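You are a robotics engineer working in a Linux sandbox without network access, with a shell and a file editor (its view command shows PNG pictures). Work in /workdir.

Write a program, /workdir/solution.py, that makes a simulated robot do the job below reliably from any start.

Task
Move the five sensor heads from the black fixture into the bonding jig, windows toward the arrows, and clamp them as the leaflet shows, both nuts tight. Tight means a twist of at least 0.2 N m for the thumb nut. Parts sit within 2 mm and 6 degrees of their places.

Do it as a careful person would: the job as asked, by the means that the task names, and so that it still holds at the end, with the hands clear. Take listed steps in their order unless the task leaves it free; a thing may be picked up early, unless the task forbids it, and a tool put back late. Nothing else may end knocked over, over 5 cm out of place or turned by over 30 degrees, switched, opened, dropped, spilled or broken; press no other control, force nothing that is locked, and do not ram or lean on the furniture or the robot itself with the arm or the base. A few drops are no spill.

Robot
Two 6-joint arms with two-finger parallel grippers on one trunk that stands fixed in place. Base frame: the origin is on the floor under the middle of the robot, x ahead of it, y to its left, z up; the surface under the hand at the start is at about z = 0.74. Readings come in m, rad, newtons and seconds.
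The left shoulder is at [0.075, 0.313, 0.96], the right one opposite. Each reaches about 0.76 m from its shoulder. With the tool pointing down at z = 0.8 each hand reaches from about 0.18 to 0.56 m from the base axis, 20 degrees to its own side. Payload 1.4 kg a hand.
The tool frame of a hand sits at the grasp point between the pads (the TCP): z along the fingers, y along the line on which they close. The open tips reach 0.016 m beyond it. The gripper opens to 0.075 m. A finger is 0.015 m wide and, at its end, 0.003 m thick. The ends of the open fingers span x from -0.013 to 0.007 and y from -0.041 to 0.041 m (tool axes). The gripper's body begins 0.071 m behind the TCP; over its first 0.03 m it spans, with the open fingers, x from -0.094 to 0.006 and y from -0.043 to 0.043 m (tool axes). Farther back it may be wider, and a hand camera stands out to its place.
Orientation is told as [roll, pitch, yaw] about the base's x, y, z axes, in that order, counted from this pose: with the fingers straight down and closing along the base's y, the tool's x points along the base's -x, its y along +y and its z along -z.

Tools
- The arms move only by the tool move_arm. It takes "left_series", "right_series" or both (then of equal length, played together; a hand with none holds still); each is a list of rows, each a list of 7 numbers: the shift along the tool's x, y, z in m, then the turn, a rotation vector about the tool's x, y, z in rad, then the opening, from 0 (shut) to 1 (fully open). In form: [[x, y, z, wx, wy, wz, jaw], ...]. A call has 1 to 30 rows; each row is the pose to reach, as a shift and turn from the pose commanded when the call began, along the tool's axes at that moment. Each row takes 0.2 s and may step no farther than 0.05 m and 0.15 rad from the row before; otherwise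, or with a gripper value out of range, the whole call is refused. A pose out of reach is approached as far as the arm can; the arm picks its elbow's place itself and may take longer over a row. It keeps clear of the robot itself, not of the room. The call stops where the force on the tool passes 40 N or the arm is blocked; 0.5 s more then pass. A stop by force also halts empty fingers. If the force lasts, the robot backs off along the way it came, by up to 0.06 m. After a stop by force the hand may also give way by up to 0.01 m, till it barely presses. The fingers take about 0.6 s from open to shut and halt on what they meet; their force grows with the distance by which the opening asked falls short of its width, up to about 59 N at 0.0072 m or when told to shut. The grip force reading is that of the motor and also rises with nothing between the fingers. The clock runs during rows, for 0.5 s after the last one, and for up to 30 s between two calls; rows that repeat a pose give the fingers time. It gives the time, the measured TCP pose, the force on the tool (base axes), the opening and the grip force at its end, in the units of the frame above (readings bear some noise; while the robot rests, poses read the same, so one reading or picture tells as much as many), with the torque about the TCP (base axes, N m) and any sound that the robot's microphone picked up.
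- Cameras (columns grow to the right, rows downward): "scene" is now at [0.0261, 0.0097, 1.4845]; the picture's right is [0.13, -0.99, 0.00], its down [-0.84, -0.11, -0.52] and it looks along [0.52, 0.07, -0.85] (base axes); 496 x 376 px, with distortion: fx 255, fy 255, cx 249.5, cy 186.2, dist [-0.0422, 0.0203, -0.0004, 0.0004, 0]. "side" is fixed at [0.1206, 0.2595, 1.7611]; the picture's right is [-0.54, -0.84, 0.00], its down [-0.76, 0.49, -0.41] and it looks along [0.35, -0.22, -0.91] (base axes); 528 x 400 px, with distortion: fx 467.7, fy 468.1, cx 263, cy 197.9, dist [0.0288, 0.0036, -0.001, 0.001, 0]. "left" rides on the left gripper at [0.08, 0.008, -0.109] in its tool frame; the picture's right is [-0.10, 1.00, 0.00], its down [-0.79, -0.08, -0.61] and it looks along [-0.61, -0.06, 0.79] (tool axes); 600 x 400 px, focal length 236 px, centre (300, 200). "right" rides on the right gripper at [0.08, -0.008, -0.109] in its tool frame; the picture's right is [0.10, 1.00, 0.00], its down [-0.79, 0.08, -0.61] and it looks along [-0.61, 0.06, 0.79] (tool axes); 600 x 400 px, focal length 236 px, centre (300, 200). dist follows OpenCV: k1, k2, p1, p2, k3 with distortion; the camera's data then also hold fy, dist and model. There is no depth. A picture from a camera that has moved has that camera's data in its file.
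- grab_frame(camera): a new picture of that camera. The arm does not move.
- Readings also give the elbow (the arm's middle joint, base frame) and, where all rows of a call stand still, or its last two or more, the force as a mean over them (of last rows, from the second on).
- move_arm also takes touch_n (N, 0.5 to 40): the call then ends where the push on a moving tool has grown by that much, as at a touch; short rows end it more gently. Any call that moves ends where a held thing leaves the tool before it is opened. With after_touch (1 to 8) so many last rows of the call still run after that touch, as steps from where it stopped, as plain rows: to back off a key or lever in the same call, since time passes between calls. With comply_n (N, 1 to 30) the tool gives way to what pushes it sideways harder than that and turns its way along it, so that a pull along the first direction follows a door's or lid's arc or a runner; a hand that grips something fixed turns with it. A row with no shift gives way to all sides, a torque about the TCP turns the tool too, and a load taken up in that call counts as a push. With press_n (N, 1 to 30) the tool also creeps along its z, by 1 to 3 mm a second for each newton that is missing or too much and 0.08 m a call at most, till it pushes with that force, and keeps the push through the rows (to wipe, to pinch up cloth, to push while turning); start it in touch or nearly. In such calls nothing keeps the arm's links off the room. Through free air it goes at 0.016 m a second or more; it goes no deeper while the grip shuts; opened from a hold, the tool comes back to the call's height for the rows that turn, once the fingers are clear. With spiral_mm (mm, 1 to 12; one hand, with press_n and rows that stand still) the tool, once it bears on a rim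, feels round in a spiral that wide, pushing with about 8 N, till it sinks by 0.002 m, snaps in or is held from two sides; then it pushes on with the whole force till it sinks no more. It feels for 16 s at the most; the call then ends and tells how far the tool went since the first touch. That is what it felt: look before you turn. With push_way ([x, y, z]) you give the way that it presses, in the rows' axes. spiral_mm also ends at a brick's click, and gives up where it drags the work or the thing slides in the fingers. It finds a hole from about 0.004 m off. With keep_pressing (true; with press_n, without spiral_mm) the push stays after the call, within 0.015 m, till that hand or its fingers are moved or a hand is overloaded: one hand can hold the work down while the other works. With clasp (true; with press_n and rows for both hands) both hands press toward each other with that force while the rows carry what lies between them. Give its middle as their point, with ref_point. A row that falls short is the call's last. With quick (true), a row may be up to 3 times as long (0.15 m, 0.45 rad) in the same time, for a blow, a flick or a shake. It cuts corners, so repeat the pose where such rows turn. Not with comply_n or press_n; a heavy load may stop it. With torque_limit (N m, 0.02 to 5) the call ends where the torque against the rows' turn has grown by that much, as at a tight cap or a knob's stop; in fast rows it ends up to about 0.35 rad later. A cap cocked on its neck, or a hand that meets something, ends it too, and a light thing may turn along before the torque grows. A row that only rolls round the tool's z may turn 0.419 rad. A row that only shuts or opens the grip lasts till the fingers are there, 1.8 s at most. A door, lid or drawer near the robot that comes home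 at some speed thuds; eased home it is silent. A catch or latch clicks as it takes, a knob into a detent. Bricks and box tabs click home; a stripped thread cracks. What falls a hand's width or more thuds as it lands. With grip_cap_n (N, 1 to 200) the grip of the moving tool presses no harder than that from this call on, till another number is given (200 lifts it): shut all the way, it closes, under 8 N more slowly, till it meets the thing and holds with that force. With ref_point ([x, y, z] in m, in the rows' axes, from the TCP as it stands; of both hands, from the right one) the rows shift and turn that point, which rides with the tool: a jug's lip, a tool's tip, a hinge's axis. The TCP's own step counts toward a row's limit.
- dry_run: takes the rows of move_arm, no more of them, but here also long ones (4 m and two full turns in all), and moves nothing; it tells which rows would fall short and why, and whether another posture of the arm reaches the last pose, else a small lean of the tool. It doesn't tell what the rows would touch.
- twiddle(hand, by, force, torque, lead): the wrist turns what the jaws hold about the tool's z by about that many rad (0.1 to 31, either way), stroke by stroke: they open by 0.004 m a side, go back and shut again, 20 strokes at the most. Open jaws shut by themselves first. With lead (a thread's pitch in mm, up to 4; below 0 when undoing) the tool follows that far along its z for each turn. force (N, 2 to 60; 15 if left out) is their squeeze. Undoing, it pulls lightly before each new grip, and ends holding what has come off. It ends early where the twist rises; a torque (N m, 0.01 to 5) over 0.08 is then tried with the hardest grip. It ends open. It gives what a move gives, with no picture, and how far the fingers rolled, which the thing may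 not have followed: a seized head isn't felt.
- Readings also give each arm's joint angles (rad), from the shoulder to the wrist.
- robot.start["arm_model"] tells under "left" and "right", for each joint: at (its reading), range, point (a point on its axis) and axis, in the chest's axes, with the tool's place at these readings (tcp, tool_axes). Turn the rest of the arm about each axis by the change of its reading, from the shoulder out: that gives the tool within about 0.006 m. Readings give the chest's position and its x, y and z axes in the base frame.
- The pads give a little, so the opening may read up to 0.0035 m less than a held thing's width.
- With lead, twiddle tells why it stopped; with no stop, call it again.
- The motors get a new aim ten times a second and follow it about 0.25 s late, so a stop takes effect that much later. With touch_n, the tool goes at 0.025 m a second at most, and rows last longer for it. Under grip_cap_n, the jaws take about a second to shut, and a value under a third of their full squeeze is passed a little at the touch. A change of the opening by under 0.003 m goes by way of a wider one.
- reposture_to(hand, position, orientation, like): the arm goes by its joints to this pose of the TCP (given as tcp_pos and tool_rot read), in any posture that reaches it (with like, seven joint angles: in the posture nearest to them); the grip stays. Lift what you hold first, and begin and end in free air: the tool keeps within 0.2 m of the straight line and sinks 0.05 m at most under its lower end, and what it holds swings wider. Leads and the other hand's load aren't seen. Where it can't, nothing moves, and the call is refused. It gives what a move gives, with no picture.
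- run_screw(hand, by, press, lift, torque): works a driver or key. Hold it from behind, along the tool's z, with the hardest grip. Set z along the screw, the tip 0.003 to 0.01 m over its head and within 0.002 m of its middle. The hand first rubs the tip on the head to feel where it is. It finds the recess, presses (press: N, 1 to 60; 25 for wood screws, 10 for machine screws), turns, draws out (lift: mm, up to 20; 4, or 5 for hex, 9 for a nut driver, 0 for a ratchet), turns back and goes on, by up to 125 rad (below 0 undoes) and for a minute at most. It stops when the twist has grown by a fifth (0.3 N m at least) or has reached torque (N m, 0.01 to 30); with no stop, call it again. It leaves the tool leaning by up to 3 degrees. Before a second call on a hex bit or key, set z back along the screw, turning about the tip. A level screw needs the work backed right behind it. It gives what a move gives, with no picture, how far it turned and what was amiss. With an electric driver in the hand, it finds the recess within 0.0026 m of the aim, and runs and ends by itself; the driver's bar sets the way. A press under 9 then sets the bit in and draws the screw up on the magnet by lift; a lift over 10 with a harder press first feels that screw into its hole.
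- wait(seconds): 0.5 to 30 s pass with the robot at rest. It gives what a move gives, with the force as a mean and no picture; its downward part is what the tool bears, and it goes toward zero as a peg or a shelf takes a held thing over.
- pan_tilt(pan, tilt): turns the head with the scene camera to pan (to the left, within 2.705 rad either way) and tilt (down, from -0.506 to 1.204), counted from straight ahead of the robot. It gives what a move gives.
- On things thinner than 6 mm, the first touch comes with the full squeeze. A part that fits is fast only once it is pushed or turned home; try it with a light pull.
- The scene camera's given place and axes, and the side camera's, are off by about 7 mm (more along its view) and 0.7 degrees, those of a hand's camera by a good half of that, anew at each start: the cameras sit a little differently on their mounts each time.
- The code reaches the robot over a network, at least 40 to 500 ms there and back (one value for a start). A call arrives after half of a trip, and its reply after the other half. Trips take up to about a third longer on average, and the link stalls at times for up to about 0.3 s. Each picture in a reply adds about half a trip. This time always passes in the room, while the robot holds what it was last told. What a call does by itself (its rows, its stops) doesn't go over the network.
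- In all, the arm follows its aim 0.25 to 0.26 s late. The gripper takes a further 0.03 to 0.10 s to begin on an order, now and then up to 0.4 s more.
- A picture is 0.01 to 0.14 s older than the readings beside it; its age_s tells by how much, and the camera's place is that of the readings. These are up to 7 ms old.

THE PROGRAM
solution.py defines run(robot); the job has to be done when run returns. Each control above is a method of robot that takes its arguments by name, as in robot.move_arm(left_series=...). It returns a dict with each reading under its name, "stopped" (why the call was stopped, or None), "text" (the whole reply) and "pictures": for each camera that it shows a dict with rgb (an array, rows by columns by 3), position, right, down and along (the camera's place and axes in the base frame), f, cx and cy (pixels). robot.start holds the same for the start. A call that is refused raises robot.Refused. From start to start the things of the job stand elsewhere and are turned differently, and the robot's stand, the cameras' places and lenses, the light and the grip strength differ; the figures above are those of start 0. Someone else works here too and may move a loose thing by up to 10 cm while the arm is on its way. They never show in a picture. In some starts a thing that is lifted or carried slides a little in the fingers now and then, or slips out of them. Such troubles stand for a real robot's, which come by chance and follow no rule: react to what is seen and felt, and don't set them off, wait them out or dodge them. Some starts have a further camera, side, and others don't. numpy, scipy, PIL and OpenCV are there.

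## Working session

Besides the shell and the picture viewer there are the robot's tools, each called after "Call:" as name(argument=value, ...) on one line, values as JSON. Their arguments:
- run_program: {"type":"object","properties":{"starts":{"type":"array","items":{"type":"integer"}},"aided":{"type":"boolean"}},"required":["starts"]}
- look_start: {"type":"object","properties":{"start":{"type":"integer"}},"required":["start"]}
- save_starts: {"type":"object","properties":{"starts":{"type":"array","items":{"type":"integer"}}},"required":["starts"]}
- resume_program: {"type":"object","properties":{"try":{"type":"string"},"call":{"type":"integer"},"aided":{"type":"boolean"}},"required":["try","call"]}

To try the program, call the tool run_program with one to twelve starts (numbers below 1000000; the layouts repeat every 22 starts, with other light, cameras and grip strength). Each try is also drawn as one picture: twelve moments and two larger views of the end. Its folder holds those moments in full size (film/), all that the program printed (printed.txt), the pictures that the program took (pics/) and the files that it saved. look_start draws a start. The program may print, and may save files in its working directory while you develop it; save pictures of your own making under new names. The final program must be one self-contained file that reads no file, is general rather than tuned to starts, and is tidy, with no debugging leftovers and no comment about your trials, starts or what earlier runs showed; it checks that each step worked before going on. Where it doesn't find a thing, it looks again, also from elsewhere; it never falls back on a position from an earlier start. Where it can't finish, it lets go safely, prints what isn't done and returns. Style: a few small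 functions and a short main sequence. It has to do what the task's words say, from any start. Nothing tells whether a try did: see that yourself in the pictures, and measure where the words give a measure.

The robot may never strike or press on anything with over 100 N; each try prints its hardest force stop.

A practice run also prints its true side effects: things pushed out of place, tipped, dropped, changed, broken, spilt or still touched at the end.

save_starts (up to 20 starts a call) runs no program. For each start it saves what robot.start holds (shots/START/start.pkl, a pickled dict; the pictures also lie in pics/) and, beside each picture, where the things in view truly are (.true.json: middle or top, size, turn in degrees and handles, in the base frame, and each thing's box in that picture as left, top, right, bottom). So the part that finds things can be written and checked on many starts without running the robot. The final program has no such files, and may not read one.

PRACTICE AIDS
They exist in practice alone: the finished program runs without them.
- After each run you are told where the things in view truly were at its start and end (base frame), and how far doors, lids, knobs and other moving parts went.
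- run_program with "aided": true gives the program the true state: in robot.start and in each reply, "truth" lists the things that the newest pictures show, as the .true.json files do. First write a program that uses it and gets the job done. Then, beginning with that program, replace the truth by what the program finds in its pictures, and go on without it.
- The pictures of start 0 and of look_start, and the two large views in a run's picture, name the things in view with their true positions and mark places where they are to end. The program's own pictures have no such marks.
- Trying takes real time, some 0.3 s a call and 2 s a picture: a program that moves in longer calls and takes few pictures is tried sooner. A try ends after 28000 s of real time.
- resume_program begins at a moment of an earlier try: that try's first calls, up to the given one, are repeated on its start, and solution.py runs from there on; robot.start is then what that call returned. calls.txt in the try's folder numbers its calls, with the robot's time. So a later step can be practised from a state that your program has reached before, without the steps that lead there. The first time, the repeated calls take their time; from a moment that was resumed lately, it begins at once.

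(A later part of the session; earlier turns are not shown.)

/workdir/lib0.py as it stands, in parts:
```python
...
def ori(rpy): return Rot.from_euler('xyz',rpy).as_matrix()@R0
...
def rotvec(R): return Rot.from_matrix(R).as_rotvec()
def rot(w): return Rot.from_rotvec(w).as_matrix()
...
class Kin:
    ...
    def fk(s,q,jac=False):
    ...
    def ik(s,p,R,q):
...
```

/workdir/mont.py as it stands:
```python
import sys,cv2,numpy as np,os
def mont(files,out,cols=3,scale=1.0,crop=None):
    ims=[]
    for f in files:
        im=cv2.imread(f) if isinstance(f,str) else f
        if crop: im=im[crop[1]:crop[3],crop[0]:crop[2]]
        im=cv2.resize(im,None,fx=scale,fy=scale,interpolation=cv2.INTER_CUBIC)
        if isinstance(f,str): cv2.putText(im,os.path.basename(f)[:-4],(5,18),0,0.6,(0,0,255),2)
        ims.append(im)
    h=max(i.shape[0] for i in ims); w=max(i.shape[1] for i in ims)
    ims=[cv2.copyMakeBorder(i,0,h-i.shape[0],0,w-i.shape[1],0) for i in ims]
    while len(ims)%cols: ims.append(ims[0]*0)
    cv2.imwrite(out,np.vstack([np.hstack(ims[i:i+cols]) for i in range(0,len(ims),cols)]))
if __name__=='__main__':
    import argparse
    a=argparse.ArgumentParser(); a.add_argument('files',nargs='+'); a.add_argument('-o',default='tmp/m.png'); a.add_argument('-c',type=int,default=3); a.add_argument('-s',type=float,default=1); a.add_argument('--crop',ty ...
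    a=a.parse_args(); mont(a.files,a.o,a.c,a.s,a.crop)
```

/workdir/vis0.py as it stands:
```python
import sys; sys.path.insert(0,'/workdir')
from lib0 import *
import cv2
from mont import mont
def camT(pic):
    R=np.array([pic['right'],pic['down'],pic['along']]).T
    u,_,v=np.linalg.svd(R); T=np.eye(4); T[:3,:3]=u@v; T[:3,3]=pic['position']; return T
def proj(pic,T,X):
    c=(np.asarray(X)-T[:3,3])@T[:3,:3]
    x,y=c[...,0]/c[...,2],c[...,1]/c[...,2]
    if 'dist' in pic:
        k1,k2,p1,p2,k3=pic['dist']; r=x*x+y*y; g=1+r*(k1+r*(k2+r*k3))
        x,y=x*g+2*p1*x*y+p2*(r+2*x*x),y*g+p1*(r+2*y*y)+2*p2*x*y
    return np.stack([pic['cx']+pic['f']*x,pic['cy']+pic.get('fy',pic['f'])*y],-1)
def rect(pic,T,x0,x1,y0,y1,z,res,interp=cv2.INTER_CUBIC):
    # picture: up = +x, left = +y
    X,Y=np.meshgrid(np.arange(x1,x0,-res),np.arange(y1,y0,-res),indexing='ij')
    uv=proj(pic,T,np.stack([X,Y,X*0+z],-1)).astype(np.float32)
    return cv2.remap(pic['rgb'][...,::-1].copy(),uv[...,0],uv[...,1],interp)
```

View /workdir/tmp/m.png

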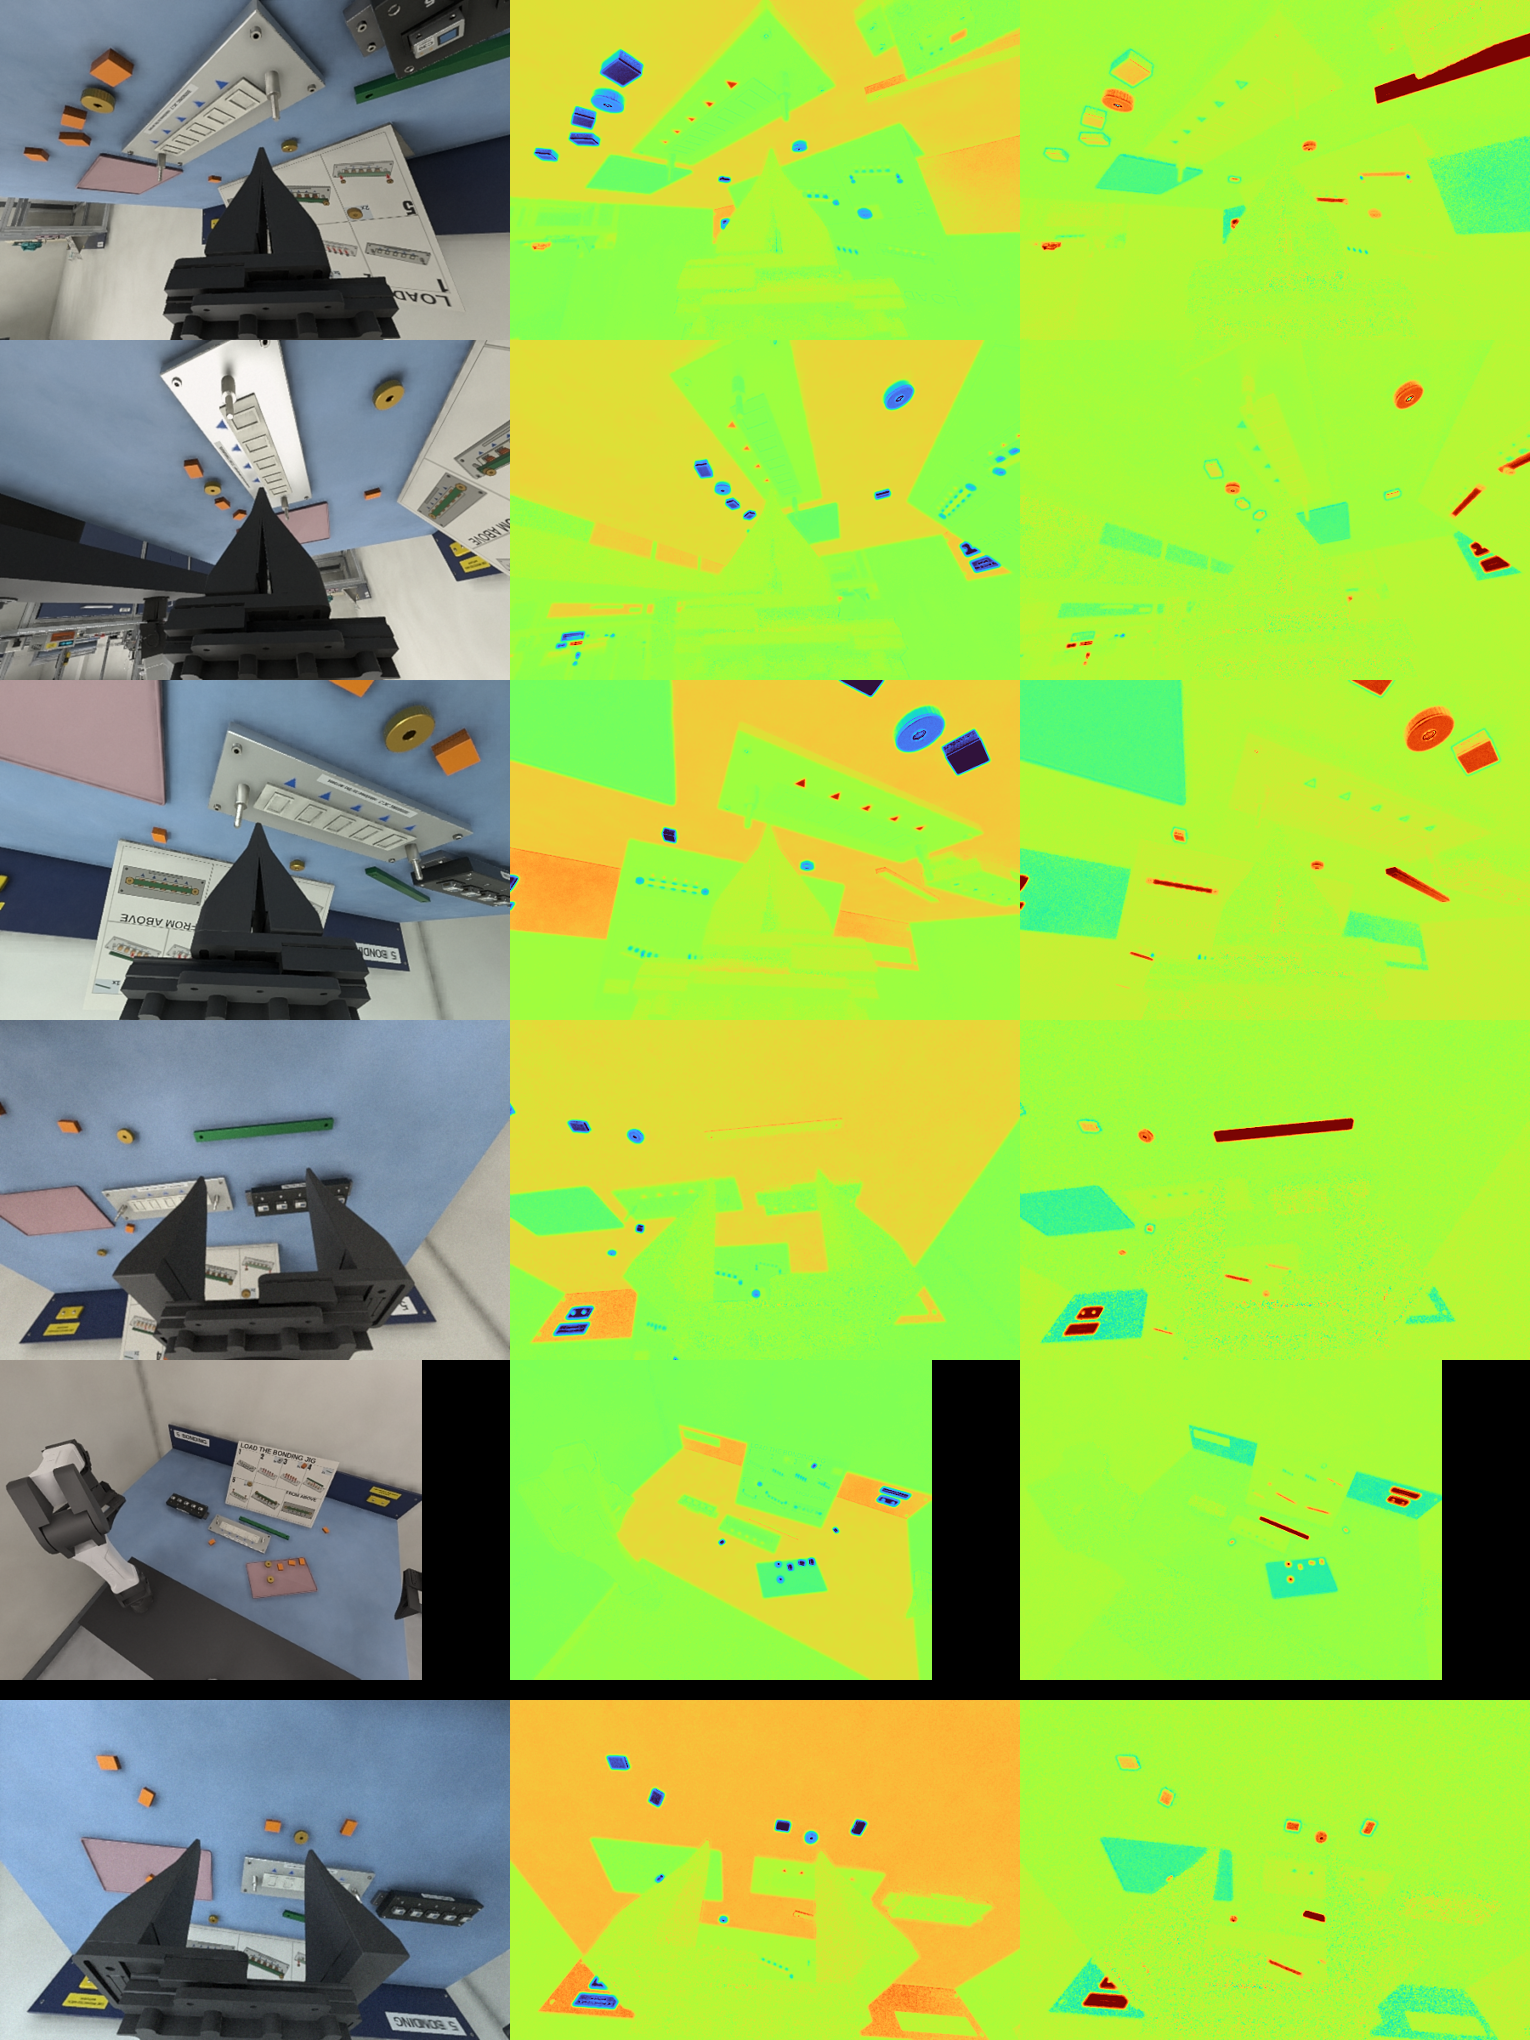

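```bash
cd /workdir; cat >> vis0.py <<'EOF'

from scipy.optimize import least_squares
def se3(v):
    T=np.eye(4); T[:3,:3]=rot(v[3:]); T[:3,3]=v[:3]; return T
def inv(T): return np.linalg.inv(T)
def app(T,X): return np.asarray(X)@T[:3,:3].T+T[:3,3]
def prep(pic):
    rgb=pic['rgb'].astype(np.float32); f=np.log(rgb+12)
    pic['blue']=f[...,2]-f[...,0]; pic['lum']=rgb@np.float32([.3,.59,.11]); pic['f3']=rgb
    return pic
def poly(P,step,closed=True,trim=0.0):
    P=np.array(P,float); X=[];D=[]
    for a,b in zip(P,np.roll(P,-1,0) if closed else P[1:]):
        L=np.linalg.norm(b-a); n=step if isinstance(step,int) else max(1,int(L/step))
        t=trim/L+(1-2*trim/L)*(np.arange(n)+.5)/n
        X.append(a+t[:,None]*(b-a)); D.append(np.tile((b-a)/L,(n,1)))
    return np.vstack(X),np.vstack(D)
def rectp(x0,x1,y0,y1,z): return [[x0,y0,z],[x1,y0,z],[x1,y1,z],[x0,y1,z]]
def normals(pic,T,X,D):
    u=proj(pic,T,X); t=proj(pic,T,X+1e-4*D)-u; t/=np.linalg.norm(t,axis=1)[:,None]
    return u,np.stack([-t[:,1],t[:,0]],1),t   # outward for a counter-clockwise outline seen from above
def profiles(img,u,n,t,r,w=1):
    s=np.arange(-r-1,r+1.01,.5); acc=0
    for k in range(-w,w+1):
        g=(u[:,None]+s[None,:,None]*n[:,None]+k*t[:,None]).astype(np.float32)
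        acc=acc+cv2.remap(img,g[...,0],g[...,1],cv2.INTER_CUBIC,borderMode=cv2.BORDER_REPLICATE)
    return s,acc/(2*w+1)
def find_edges(img,u,n,t,r,sign=0,w=1):
    s,P=profiles(img,u,n,t,r,w)
    G=P[:,2:]-P[:,:-2]; s=s[1:-1]
    G=np.linalg.norm(G,axis=2) if G.ndim==3 else (np.abs(G) if np.all(sign==0) else G*np.reshape(sign,(-1,1)))
    pk=(G[:,1:-1]>=G[:,:-2])&(G[:,1:-1]>G[:,2:])
    sc=G[:,1:-1]*pk*np.exp(-.5*(s[1:-1]/r)**2)
    i=sc.argmax(1)+1; k=np.arange(len(u)); a,b,c=G[k,i-1],G[k,i],G[k,i+1]
    off=s[i]+.25*(a-c)/np.minimum(a-2*b+c,-1e-6)
    return off,np.where(sc.max(1)>0,b,0)
def inside(pic,u,m=4):
    h,w=pic['rgb'].shape[:2]
    return (u[:,0]>m)&(u[:,0]<w-m)&(u[:,1]>m)&(u[:,1]<h-m)
def at(img,u):
    return img[np.clip(u[:,1].round().astype(int),0,img.shape[0]-1),np.clip(u[:,0].round().astype(int),0,img.shape[1]-1)]
def arrows(pic):
    b=pic['blue']; bg=cv2.morphologyEx(b,cv2.MORPH_OPEN,np.ones((31,31),np.uint8))
    m=((b-bg>0.3)&(pic['lum']>50)).astype(np.uint8)
    n,lab,st,c=cv2.connectedComponentsWithStats(m); out=[]
    for i in range(1,n):
        if not 4<=st[i,4]<900: continue
        M=(lab==i).astype(np.uint8); ring=(cv2.dilate(M,np.ones((9,9)))-cv2.dilate(M,np.ones((5,5))))>0
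        if np.percentile(b[ring],90)<0.18 and np.percentile(b[ring],10)>-0.25 and np.percentile(pic['lum'][ring],10)>90: out.append(c[i])
    return np.array(out)
def ray(pic,T,u):
    u=np.atleast_2d(u); return np.c_[(u[:,0]-pic['cx'])/pic['f'],(u[:,1]-pic['cy'])/pic['f'],np.ones(len(u))]@T[:3,:3].T
def onplane(pic,T,u,z):
    d=ray(pic,T,u); return T[:3,3]+d*((z-T[2,3])/d[:,2])[:,None]
def draw(pic,T,Xs,s=2):
    im=cv2.resize(pic['rgb'][...,::-1].copy(),None,fx=s,fy=s,interpolation=cv2.INTER_CUBIC)
    for p in (proj(pic,T,Xs)+.5)*s-.5:
        if np.abs(p).max()<5000: cv2.circle(im,(int(p[0]*16),int(p[1]*16)),12,(0,0,255),-1,cv2.LINE_AA,4)
    return im
EOF
cat > cal1.py <<'EOF'
from vis0 import *
log=pickle.load(open('runs/006_start0/log.pkl','rb'))
Ls=[l for l in log if l['tag']=='jig']
par=dict(ly=.131,x0=-.05,x1=.044,pitch=.036,ab=-.022,at=-.032,aw=.0055,yo=0.)
def model(p):
    X,D=poly(rectp(p['x0'],p['x1'],-p['ly'],p['ly'],0),25,trim=.004); S=[np.ones(len(X))]; X=[X];D=[D]
    for k in range(-2,3):
        y=k*p['pitch']+p['yo']; x,d=poly([[p['at'],y,0],[p['ab'],y-p['aw'],0],[p['ab'],y+p['aw'],0]],3,trim=.002); X.append(x);D.append(d);S.append(-np.ones(len(x)))
    return np.vstack(X),np.vstack(D),np.concatenate(S)
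good=[]
for l in Ls:
    pic=prep(l['pic']); T=inv(se3(np.array([.505,0,.752,0,0,0])))@camT(pic)
    A=arrows(pic)
    if len(A)<5: continue
    W=onplane(pic,T,A,0); k=(np.abs(W[:,0]+.025)<.035)&(np.abs(W[:,1])<.14)
    if k.sum()!=5: continue
    A=A[k][np.argsort(W[k,1])]; AX=np.array([[-.0253,k*.036,0] for k in range(-2,3)])
    v=least_squares(lambda v:np.r_[(proj(pic,T@se3(v),AX)-A).ravel()/.5,v/[.01,.01,.01,.05,.05,.05]],np.zeros(6)).x
    l['T']=T@se3(v); good.append(l)
print(len(good))
names=['ly','x0','x1','at','aw','yo']
for it,r in enumerate([14,10,6,3,2,2,2]):
    obs=[]
    X,D,S=model(par)
    for l in good:
        pic=l['pic']; u,n,t=normals(pic,l['T'],X,D)
        n=-n
        n=n*np.sign(np.sum(n*(proj(pic,l['T'],X+1e-4*np.cross(D,[0,0,1]))-u),1))[:,None]
        if r>=3: off,g=find_edges(pic['blue'],u,n,t,r,S); ok=g>0.04
        else: off,g=find_edges(pic['lum'],u,n,t,r,0); ok=g>10
        ok&=inside(pic,u)&(at(cv2.erode(pic['lum'],np.ones((7,7))),u)>55)
        obs.append((u+off[:,None]*n,n,ok))
    def res(x):
        p=dict(par); p.update(zip(names,x[:len(names)])); X=model(p)[0]; out=[]
        for i,(l,(u,n,ok)) in enumerate(zip(good,obs)):
            v=x[len(names)+6*i:][:6]
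            out.append(np.sum((proj(l['pic'],l['T']@se3(v),X)-u)*n,1)[ok])
        return np.concatenate(out)
    x0=np.r_[[par[k] for k in names],np.zeros(6*len(good))]
    o=least_squares(res,x0,loss='cauchy',f_scale=r/5,x_scale=np.r_[[.001]*len(names),[.001,.001,.001,.01,.01,.01]*len(good)],max_nfev=15)
    par.update(zip(names,o.x))
    for i,l in enumerate(good): l['T']=l['T']@se3(o.x[len(names)+6*i:][:6])
    print(r,np.median(np.abs(o.fun)),{k:round(v*1000,2) for k,v in par.items()})
pickle.dump([{k:l[k] for k in ['T','side','q','qc','qr','r','truth']}|{'pic':{k:v for k,v in l['pic'].items() if k not in('blue','lum','f3')}} for l in good],open('tmp/good.pkl','wb'))
mont([draw(l['pic'],l['T'],model(par)[0],1.5)[:330] for l in good[::4]],'tmp/m.png',2)
EOF
time python3 cal1.py
```

```text
50
14 0.14744413320186545 {'ly': np.float64(134.63), 'x0': np.float64(-48.61), 'x1': np.float64(46.89), 'pitch': 36.0, 'ab': -22.0, 'at': np.float64(-31.24), 'aw': np.float64(4.9), 'yo': np.float64(0.11)}
10 0.14079161445923366 {'ly': np.float64(134.56), 'x0': np.float64(-48.59), 'x1': np.float64(46.97), 'pitch': 36.0, 'ab': -22.0, 'at': np.float64(-31.21), 'aw': np.float64(4.87), 'yo': np.float64(0.11)}
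6 0.13252148617250087 {'ly': np.float64(134.55), 'x0': np.float64(-48.59), 'x1': np.float64(47.06), 'pitch': 36.0, 'ab': -22.0, 'at': np.float64(-31.24), 'aw': np.float64(4.87), 'yo': np.float64(0.15)}
3 0.12410770982213465 {'ly': np.float64(134.54), 'x0': np.float64(-48.61), 'x1': np.float64(47.09), 'pitch': 36.0, 'ab': -22.0, 'at': np.float64(-31.29), 'aw': np.float64(4.88), 'yo': np.float64(0.17)}
2 0.13379091803261928 {'ly': np.float64(134.14), 'x0': np.float64(-48.48), 'x1': np.float64(46.29), 'pitch': 36.0, 'ab': -22.0, 'at': np.float64(-32.21), 'aw': np.float64(5.57), 'yo': np.float64(0.11)}
2 0.12347764335496764 {'ly': np.float64(134.15), 'x0': np.float64(-48.48), 'x1': np.float64(46.3), 'pitch': 36.0, 'ab': -22.0, 'at': np.float64(-32.21), 'aw': np.float64(5.58), 'yo': np.float64(0.14)}
2 0.1243533990780199 {'ly': np.float64(134.15), 'x0': np.float64(-48.49), 'x1': np.float64(46.3), 'pitch': 36.0, 'ab': -22.0, 'at': np.float64(-32.21), 'aw': np.float64(5.58), 'yo': np.float64(0.14)}
real	0m54.059s
user	1m9.719s
sys	0m1.066s
```

```bash
cd /workdir; cat > an.py <<'EOF'
from vis0 import *
good=pickle.load(open('tmp/good.pkl','rb'))
def stack(x0,x1,y0,y1,z,res,best=14):
    c=np.array([(x0+x1)/2,(y0+y1)/2,z]); sc=[]
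    for l in good:
        u=proj(l['pic'],l['T'],np.array([c,c+[.001,0,0],c+[0,.001,0],[x0,y0,z],[x1,y1,z],[x0,y1,z],[x1,y0,z]]))
        s=np.linalg.svd(u[1:3]-u[0])[1][1]
        ok=inside(l['pic'],u).all() and (at(l['pic']['rgb'][...,1],u)>65).all()
        sc.append(s*ok)
    ims=[rect(good[i]['pic'],good[i]['T'],x0,x1,y0,y1,z,res).astype(np.float32) for i in np.argsort(sc)[::-1][:best]]
    return np.mean(ims,0)
if __name__=='__main__':
    ims=[]
    for z in np.arange(0,.012,.001):
        im=stack(-.036,.024,.048,.098,z,.000125); im=np.clip((im-im.mean())*3+150,0,255).astype(np.uint8)
        cv2.putText(im,'%.0f'%(z*1000),(5,20),0,.7,(0,0,255),2); ims.append(im)
    mont(ims,'tmp/m.png',4)
    # scale from the true places
    for name,tr,z in [('nut',[.406,-.027],0.002),('nut',[.638,.033],.002)]:
        A=[];b=[]
        for l in good:
            pic=prep(l['pic']); c=np.array([tr[0]-.505,tr[1],z]); u=proj(pic,l['T'],c[None])
            if not inside(pic,u,25)[0]: continue
            m=((pic['blue']<-.5)&(np.log(pic['f3'][...,0]+12)-np.log(pic['f3'][...,1]+12)<.35)).astype(np.uint8)
            m=cv2.morphologyEx(m,cv2.MORPH_CLOSE,np.ones((7,7)))
            n,lab,st,cc=cv2.connectedComponentsWithStats(m); i=np.argmin(np.linalg.norm(cc-u,axis=1)+1e3*(st[:,4]<60))
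            if np.linalg.norm(cc[i]-u)>15: continue
            d=ray(pic,l['T'],cc[i])[0]; d/=np.linalg.norm(d); M=np.eye(3)-np.outer(d,d); A.append(M); b.append(M@l['T'][:3,3])
        print(name,tr,len(A),np.linalg.lstsq(np.vstack(A),np.concatenate(b))[0])
EOF
python3 an.py
```

```text
nut [0.406, -0.027] 28 [-0.0952 -0.0268 -0.0014]
nut [0.638, 0.033] 39 [ 0.1376  0.033  -0.0029]
```

View /workdir/tmp/m.png

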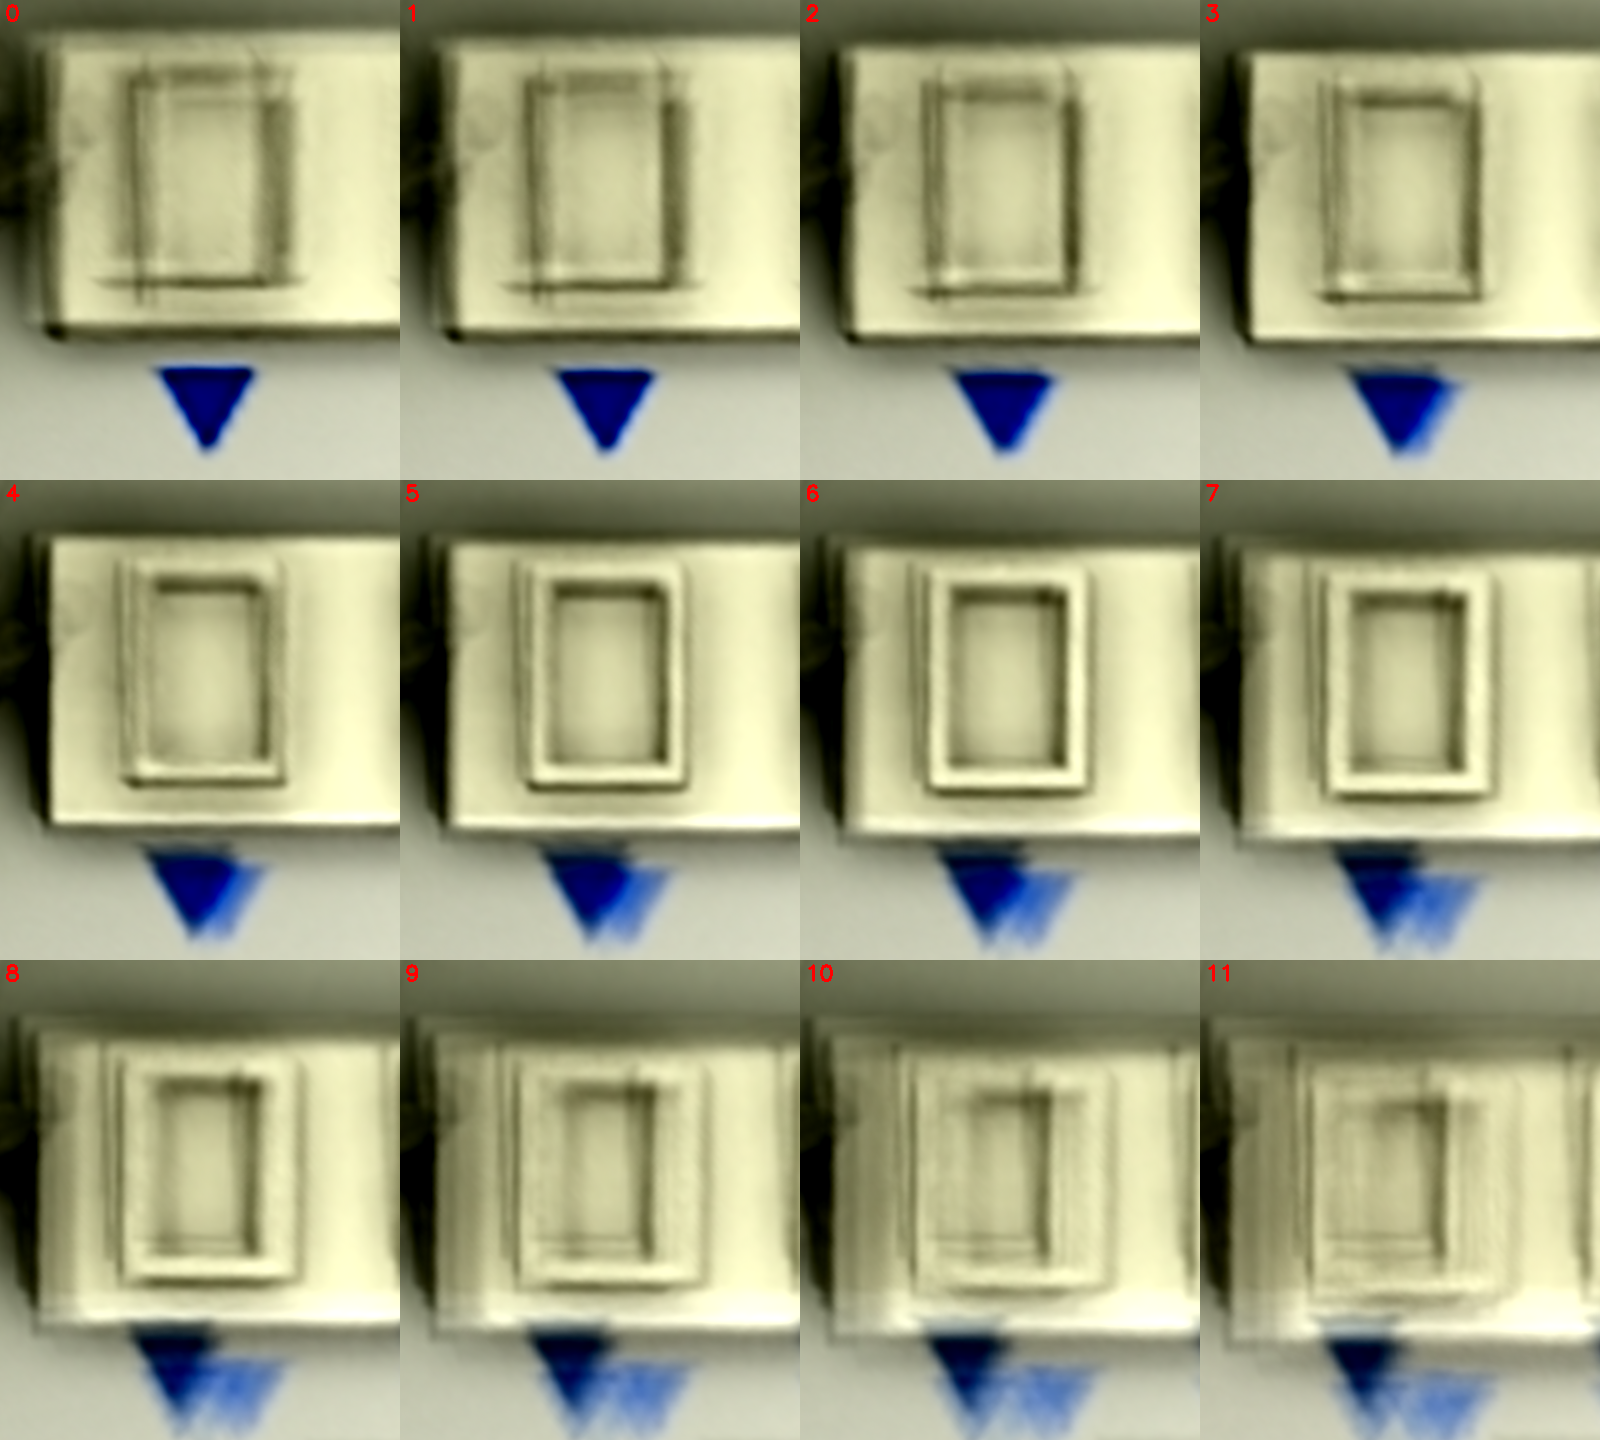

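```bash
cd /workdir; cp an.py stack.py; cat > cal2.py <<'EOF'
from vis0 import *
good=pickle.load(open('tmp/good.pkl','rb'))
for l in good: prep(l['pic']); l['dark']=cv2.erode(l['pic']['lum'],np.ones((7,7)))
def fitshape(model,par,img='lum',sign=0,rs=(2,2,1.5,1.5),gmin=8,minres=1.2,dark=55):
    names=list(par)
    for r in rs:
        obs=[]
        for l in good:
            X,D=model(par,l['T'][:3,3]); pic=l['pic']; u,n,t=normals(pic,l['T'],X,D)
            side=np.cross(D,[0,0,1]); side=np.where(np.abs(D[:,2:])>.9,np.cross(D,X-l['T'][:3,3]),side); side/=np.linalg.norm(side,axis=1)[:,None]
            s=np.sum(n*(proj(pic,l['T'],X+1e-3*side)-u),1); n=n*np.sign(s)[:,None]
            off,g=find_edges(pic[img],u,n,t,r,sign); ok=(g>gmin)&inside(pic,u)&(at(l['dark'],u)>dark)&(np.abs(s)>minres)
            obs.append((u+off[:,None]*n,n,ok))
        def res(x):
            p=dict(zip(names,x))
            return np.concatenate([np.sum((proj(l['pic'],l['T'],model(p,l['T'][:3,3])[0])-u)*n,1)[ok] for l,(u,n,ok) in zip(good,obs)])
        o=least_squares(res,[par[k] for k in names],loss='cauchy',f_scale=.3,x_scale=.001); par=dict(zip(names,o.x))
    print(len(o.fun),round(np.median(np.abs(o.fun)),3),{k:round(float(v*1000),2) for k,v in par.items()}); return par
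def cat(L): return np.vstack([a for a,b in L]),np.vstack([b for a,b in L])
print('nest'); fitshape(lambda p,c:poly(rectp(p['x0'],p['x1'],p['y0'],p['y1'],p['z']),8,trim=.002),dict(x0=-.0187,x1=.0172,y0=-.0915,y1=.0915,z=.0036),sign=-1)
rim=lambda p,c:cat([poly(rectp(p['x0'],p['x1'],p['y0']+k*.036,p['y1']+k*.036,p['z']),3,trim=.002) for k in range(-2,3)])
print('rim in'); fitshape(rim,dict(x0=-.0122,x1=.0108,y0=-.0073,y1=.0073,z=.0062),sign=1)
print('rim out'); fitshape(rim,dict(x0=-.0147,x1=.0132,y0=-.0098,y1=.0098,z=.0062),sign=-1)
def cyl(cx,cy,r,z0,z1,c,n=5):
    d=np.array([cx-c[0],cy-c[1]]); L=np.linalg.norm(d); d/=L; a=np.arcsin(min(r/L,1)); X=[];D=[]
    for s in (1,-1):
        o=-d*np.sin(a)+s*np.array([-d[1],d[0]])*np.cos(a)
        for z in np.linspace(z0,z1,n): X.append([cx+r*o[0],cy+r*o[1],z]); D.append([0,0,s])
    return np.array(X),np.array(D,float)
for s in (1,-1):
    print('post'); fitshape(lambda p,c:cyl(p['x'],p['y'],p['r'],.004,.018,c),dict(x=-.001,y=.108*s,r=.006),'f3',rs=(4,3,2,2,2),minres=.8,dark=30)
    print('stud'); fitshape(lambda p,c:cyl(p['x'],p['y'],p['r'],.028,.04,c),dict(x=-.001,y=.108*s,r=.003),'f3',rs=(4,3,2,2,2),minres=.8,dark=30)
from stack import stack
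ims=[np.clip(stack(-.055,.0,-.07,.07,0,.0002,8),0,255).astype(np.uint8)]
ims.append(np.hstack([stack(-.053,-.025,.112,.14,z,.0002,8).astype(np.uint8) for z in (.002,.003,.004,.005,.006)]))
# side views of the left stud, on the upright plane that faces the camera
S=[]
for l in good:
    c=l['T'][:3,3]
    for sy in (1,-1):
        b=np.array([-.001,.108*sy,0]); d=b-c; el=np.arctan2(c[2]-.035,np.hypot(*d[:2])); 
        u=proj(l['pic'],l['T'],np.array([b,b+[0,0,.06],b+[0,0,.03]]))
        if inside(l['pic'],u,10).all() and at(l['dark'],u[1:]).min()>50: S.append((np.linalg.norm(u[1]-u[0]),l,b,el))
S.sort(key=lambda a:-a[0]); row=[]
for _,l,b,el in S[:7]:
    d=b-l['T'][:3,3]; e=np.array([d[1],-d[0],0]); e/=np.linalg.norm(e)
    Z,A=np.meshgrid(np.arange(.06,-.005,-.0001),np.arange(-.01,.01,.0001),indexing='ij')
    uv=proj(l['pic'],l['T'],b+A[...,None]*e+Z[...,None]*[0,0,1]).astype(np.float32)
    im=cv2.remap(l['pic']['rgb'][...,::-1].copy(),uv[...,0],uv[...,1],cv2.INTER_CUBIC)
    for z in range(0,60,5): cv2.line(im,(0,600-z*10),(25,600-z*10),(0,0,255)); cv2.putText(im,str(z),(0,598-z*10),0,.4,(0,0,255))
    cv2.putText(im,'%.0f'%np.degrees(el),(150,15),0,.5,(0,0,255)); row.append(im)
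mont([np.hstack([ims[0],np.vstack([ims[1],ims[1][:135]*0])[:ims[0].shape[0]]]),np.hstack(row)],'tmp/m.png',1)
EOF
time python3 cal2.py
```

```text
nest
367 0.106 {'x0': -18.71, 'x1': 17.0, 'y0': -91.82, 'y1': 91.75, 'z': 3.75}
rim in
611 0.163 {'x0': -12.06, 'x1': 11.16, 'y0': -7.53, 'y1': 7.72, 'z': 5.84}
rim out
620 0.146 {'x0': -14.27, 'x1': 13.42, 'y0': -9.6, 'y1': 9.87, 'z': 5.96}
post
396 0.383 {'x': -0.75, 'y': 107.75, 'r': 5.84}
stud
368 0.482 {'x': -1.77, 'y': 107.71, 'r': 1.62}
post
407 0.31 {'x': -0.89, 'y': -107.7, 'r': 5.85}
stud
432 0.335 {'x': -0.93, 'y': -107.45, 'r': 2.52}
real	0m13.111s
user	0m12.800s
sys	0m0.493s
```

View /workdir/tmp/m.png

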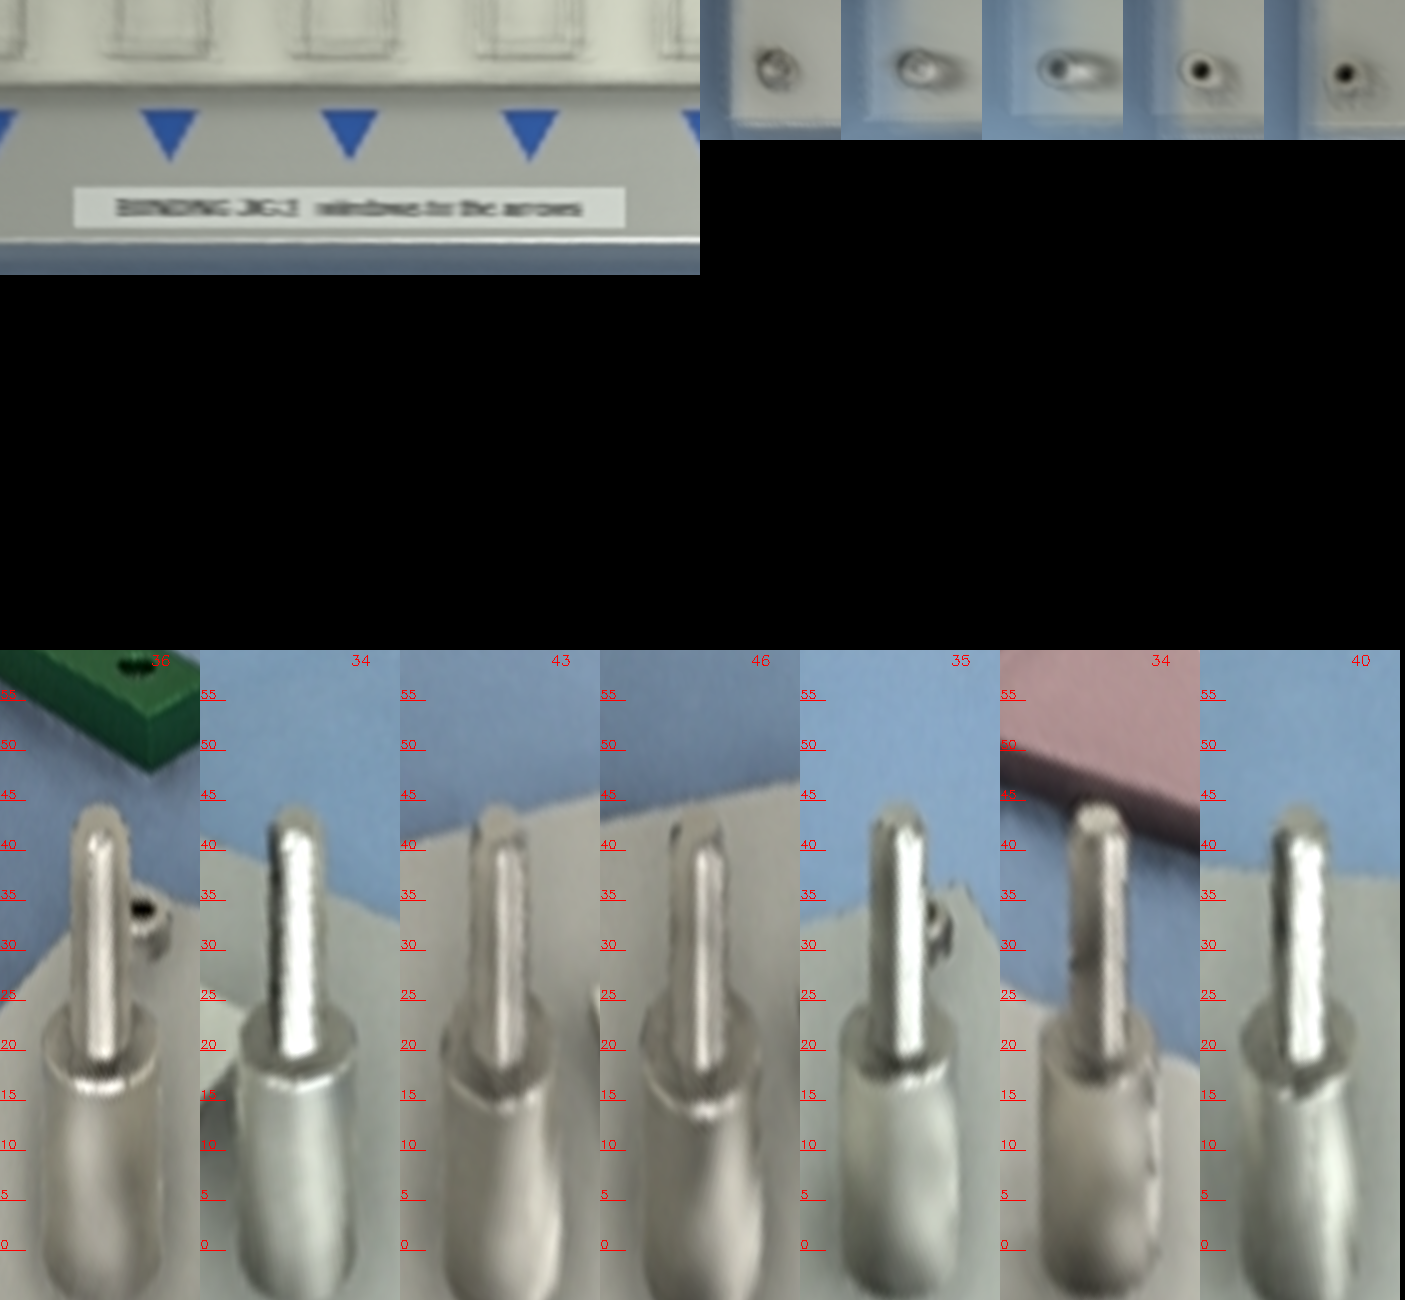

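```bash
cd /workdir; cat > cal3.py <<'EOF'
from vis0 import *
good=pickle.load(open('tmp/good.pkl','rb'))
W=se3(np.array([.5007,0,.752,0,0,0]))
def pose(p,R):
    T=np.eye(4);T[:3,:3]=R;T[:3,3]=p;return T
def log6(T): return np.r_[T[:3,3],rotvec(T[:3,:3])]
for side in ['left','right']:
    G=[l for l in good if l['side']==side]; K=Kin(side)
    M=[inv(pose(l['r'][side+'_tcp_pos'],ori(l['r'][side+'_tool_rot'])))@camT(l['pic']) for l in G]
    m=np.array([log6(x) for x in M]); print(side,len(G),'mount',m.mean(0).round(5).tolist(),m.std(0)*1000)
    C=se3(m.mean(0))
    for l in G:
        Tt=W@l['T']@inv(C); Tr=camT(l['pic'])@inv(C); l['Tt']=Tt; l['Tr']=Tr
        l['qq']=K.ik(Tr[:3,3],Tr[:3,:3],l['q'])
    E=np.array([np.r_[(l['Tt'][:3,3]-l['Tr'][:3,3])*1000,np.degrees(rotvec(l['Tt'][:3,:3]@l['Tr'][:3,:3].T))] for l in G])
    print('raw',E.mean(0).round(1),E.std(0).round(1))
    def grav(q):
        p,R,Jm=K.fk(q,True); g=np.array([0,0,-1.]); 
        pc=R@np.array([-.03,0,-.1]); return Jm[:3].T@g+Jm[3:].T@np.cross(pc,g)
    for name,use in [('mount',[0,1,0,0,0]),('joints+mount',[1,1,0,0,0]),('+backlash',[1,1,1,0,0]),('+flex',[1,1,0,1,0]),('+both',[1,1,1,1,0]),('+both+gain',[1,1,1,1,1])]:
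        def res(x,raw=False):
            a=x.reshape(5,6)*np.array(use)[:,None]; out=[]
            for l in G:
                s=np.clip((l['qc']-l['qq'])/np.array([9,33,19,19,17,17])*1e3,-1,1)
                T=pose(*K.fk(l['qq']+a[0]+a[2]*s+a[3]*grav(l['qq'])+a[4]*(l['qq']-G[0]['qq'])))@se3(a[1])
                out.append(np.r_[(l['Tt'][:3,3]-T[:3,3])*1000,np.degrees(rotvec(l['Tt'][:3,:3]@T[:3,:3].T))*3])
            return np.array(out) if raw else np.r_[np.ravel(out),x/np.r_[[.05]*6,[.005]*3,[.01]*3,[.01]*6,[.2]*6,[.05]*6]*.5]
        o=least_squares(res,np.zeros(30),x_scale=.01); print(name,(res(o.x,1).std(0)/[1,1,1,3,3,3]).round(2)); 
        if name in('joints+mount','+both+gain','+both'): print((o.x.reshape(5,6)*1000).round(1)[np.array(use)>0])
EOF
time python3 cal3.py
```

```text
left 25 mount [0.07958, 0.00761, -0.11003, -0.50022, -0.54457, 1.60122] [ 2.0759  1.9918  2.5312 20.2357 20.4147 16.8057]
raw [-1.4 -7.4 -3.4 -1.7 -1.1 -1.4] [2.8 1.7 1.5 0.3 1.2 0.3]
mount [2.88 1.5  1.38 0.7  1.19 0.22]
joints+mount [2.04 1.49 1.27 0.34 1.06 0.2 ]
[[  3.6 -15.1  28.6 -35.3 -10.2 -12. ]
 [  0.2  -4.6   4.3  15.4 -12.7   1.3]]
+backlash [1.75 1.06 1.08 0.34 1.04 0.15]
+flex [2.01 1.31 1.14 0.32 1.01 0.18]
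+both [1.79 0.99 0.87 0.3  1.   0.15]
[[  4.3 -59.7  19.5 -27.   -9.3 -11.4]
 [  0.1  -4.5   6.4  15.2 -16.4   1.2]
 [ -4.9  -3.   -4.   -4.1  -3.8  -3. ]
 [ -0.   84.8  34.5 -66.1 398.1  33.6]]
+both+gain [1.78 1.04 0.86 0.31 0.94 0.17]
[[   7.3  -30.6    7.6  -32.1   -2.3  -11. ]
 [  -0.8   -4.2    6.8   14.7  -27.7    1.2]
 [  -5.2   -3.4   -4.8   -5.3   -3.9   -2.5]
 [  -0.    17.8   66.3  183.5 -257.    25.4]
 [ -14.7   32.8   20.2   26.6  -52.2   -0.7]]
right 25 mount [0.08076, -0.00777, -0.10963, -0.53438, -0.48495, 1.41585] [ 2.2817  1.9952  1.8082 23.109  15.2478 17.7479]
raw [ 9.2 -4.3 -9.6 -4.1  1.   0.6] [3.4 5.  1.5 0.6 0.4 0.4]
mount [3.24 1.51 1.91 0.78 1.68 0.29]
joints+mount [1.15 1.92 1.92 0.27 0.22 0.17]
[[  2.7  36.2 -36.2  46.8  40.4 -23.3]
 [-10.6  -1.3   5.3   7.9   1.8  -0.7]]
+backlash [0.98 1.58 1.15 0.27 0.24 0.08]
+flex [1.11 1.56 1.05 0.25 0.22 0.2 ]
+both [0.9  1.27 0.8  0.27 0.23 0.12]
[[   1.7   77.7 -109.7   48.7   41.   -24.1]
 [  -9.7   -0.7    3.6    6.8    1.9   -0.8]
 [  -3.5   -2.7   -1.1   -1.8   -3.6   -2.6]
 [   0.   -71.4  230.4    3.4 -621.1   -8.3]]
+both+gain [0.65 0.9  0.72 0.2  0.2  0.17]
[[  1.8  79.7 -98.7  36.1  47.4 -30.7]
 [ -7.9  -0.7  -0.7   6.2   5.9  -1.1]
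 [ -4.8  -2.7  -1.8  -2.9  -2.1  -0.7]
 [  0.  -47.6 161.9 136.1  79.5 -12.2]
 [-27.    5.7  15.3  26.8  24.   -9.9]]
real	0m31.508s
user	0m31.513s
sys	0m0.072s
```

```bash
cd /workdir; cat > an.py <<'EOF'
from vis0 import *
def pose(p,R):
    T=np.eye(4);T[:3,:3]=R;T[:3,3]=p;return T
def log6(T): return np.r_[T[:3,3],rotvec(T[:3,:3])]
for run in ['005','006']:
    log=pickle.load(open(f'runs/{run}_start0/log.pkl','rb'))
    G=[l for l in log if 'pic' in l and l['tag']!='scene' and l['side']=='left']
    M=[inv(pose(l['r']['left_tcp_pos'],ori(l['r']['left_tool_rot'])))@camT(l['pic']) for l in G]
    m=np.median([log6(x) for x in M[:6]],0); print(m.round(5).tolist())
    for l,x in list(zip(G,M))[::3]: print((log6(x@inv(se3(m)))*1000).round(1),l['pic']['age_s'],((l['q']-l['qc'])*1000).round(0))
EOF
python3 an.py
```

```text
[0.07972, 0.00752, -0.11024, -0.49842, -0.54652, 1.60271]
[-0.1 -0.2 -0.2  0.8 -0.8  0.4] 0.046 [ -9. -20.  10.   4. -15. -18.]
[ 0.2 -0.2  0.  -0.3 -0.4  0. ] 0.036 [-10. -28.  21. -16. -20. -18.]
[-0.   0.4  0.1  0.1 -0.2 -0.2] 0.047 [ 11.  10. -12.  18.  13.  16.]
[-0.3  0.1 -0.1  2.9 -1.4 -2. ] 0.041 [  9.  42. -21.  24.  14.  14.]
[ 0.1  0.   0.1 -0.9 -0.4 -1.4] 0.019 [-0. 23.  2.  2.  0. -0.]
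[-0.  -0.2 -0.2 -1.4 -0.4 -2. ] 0.043 [ -9. -11.  26. -16. -16. -14.]
[ 0.1 -0.   0.2  0.5  1.7  0.2] 0.043 [  2. -23. -18. -12. -13.  20.]
[ 0.1  0.   0.1  0.4  1.9 -0.4] 0.045 [  1.  33.   1. -12.  17. -12.]
[ 0.   0.3  0.3  0.6  0.3 -1.7] 0.049 [  4.  22. -23. -12.  -5.   4.]
[ 0.   0.3 -0.   0.5 -1.2 -0.6] 0.05 [-3. 16. -2.  1. -1.  3.]
[-0.  -0.3 -0.1  2.1  0.5 -0.1] 0.022 [-0. 30. 23. -5. 15. -1.]
[0.0796, 0.00773, -0.1101, -0.49751, -0.54656, 1.60202]
[ 0.  -0.   0.   0.4  0.1  0.6] 0.043 [ -5.  -7.  11.   5.   2. -17.]
[-0.1 -0.2  0.   0.  -0.1  0.3] 0.036 [ -5.  -6.  10.   5.   2. -17.]
[ -6.8   0.9   1.3   1.4 -27.4  21.3] 0.049 [ -0.  -7. -19.  58.  26.  38.]
[  0.8   3.    0.8 -22.1  -3.7 -25.2] 0.028 [  1. -39.  52. -53. -34. -54.]
[ 3.3 -2.7 -0.5 19.5 15.  27.3] 0.035 [  4. -27.  24. -45.   6.  47.]
[ -4.9   4.3   1.2 -18.6 -15.3  -3.5] 0.018 [ -8. -26. -10.  57.  15. -41.]
[ 2.9 -0.9  0.1 10.4 13.  23.3] 0.026 [  2. -28.  20. -31.  18.  46.]
[ 0.4 -5.3  0.2 28.3  0.1 22.1] 0.034 [  6. -26.  25. -55.  22.  58.]
[ -0.8   1.    0.3 -12.8  -5.  -26.2] 0.023 [ -6. -32.  33.  -3. -29. -47.]
[ 3.8 -0.5 -8.   6.2 19.6 13.7] 0.045 [  3. -17.   6. -61.  19.  30.]
[-1.3 -0.6  0.   9.9 -5.4 19.9] 0.046 [ -2.  13.  20. -23.  31.  40.]
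[ 3.4  0.4 -0.6 -5.9 19.4 -7.8] 0.05 [  2. -24.  13. -14. -35. -25.]
```

```bash
cd /workdir; cat >> vis0.py <<'EOF'
def pose(p,R):
    T=np.eye(4);T[:3,:3]=R;T[:3,3]=p;return T
def log6(T): return np.r_[T[:3,3],rotvec(T[:3,:3])]
EOF
cat > an.py <<'EOF'
from vis0 import *
for side in ['left','right']:
  ims=[]
  for s in range(10):
    d=pickle.load(open(f'shots/{s}/start.pkl','rb')); pic=d['pictures'][side]
    M=inv(pose(d[side+'_tcp_pos'],ori(d[side+'_tool_rot'])))@camT(pic)
    print(side,s,(log6(M)*1000).round(1))
    X=np.array([[x,y,.016] for x in(-.013,.007) for y in (-.041,-.0375,.0375,.041)]+[[0,0,0]])
    im=draw(pic,M,X,4); ims.append(im[620:860,900:1620])
  if side=='left': mont(ims,'tmp/m.png',2)
EOF
python3 an.py
```

```text
left 0 [  79.9    7.6 -110.2 -497.9 -547.2 1601.8]
left 1 [  79.7    8.  -109.8 -496.5 -549.6 1600.9]
left 2 [  80.4    8.2 -110.5 -498.4 -549.  1597.9]
left 3 [  79.8    8.  -110.6 -494.8 -547.6 1601.2]
left 4 [  79.9    7.8 -110.3 -496.6 -547.1 1600.6]
left 5 [  80.1    7.9 -110.4 -498.6 -549.5 1601.6]
left 6 [  80.5    8.  -110.6 -497.1 -547.8 1602. ]
left 7 [  80.3    8.4 -110.6 -496.1 -548.7 1601. ]
left 8 [  80.1    7.6 -110.  -496.  -547.8 1598.7]
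left 9 [  79.9    8.  -110.5 -495.8 -543.9 1602.1]
right 0 [  80.9   -7.7 -109.8 -535.4 -483.1 1416.4]
right 1 [  80.3   -8.4 -109.6 -534.5 -484.7 1414.2]
right 2 [  79.2   -7.2 -109.6 -533.2 -484.8 1412.5]
right 3 [  79.2   -8.5 -109.8 -532.9 -484.6 1416.2]
right 4 [  79.8   -8.9 -109.5 -533.5 -482.9 1415.2]
right 5 [  79.9   -7.4 -108.4 -534.6 -485.8 1414.6]
right 6 [  81.    -7.5 -109.8 -534.2 -484.2 1415.5]
right 7 [  79.1   -7.5 -109.6 -533.5 -484.4 1415.1]
right 8 [  80.9   -8.2 -109.2 -534.  -484.2 1412.1]
right 9 [  80.    -8.8 -109.7 -533.4 -479.9 1416.4]
```

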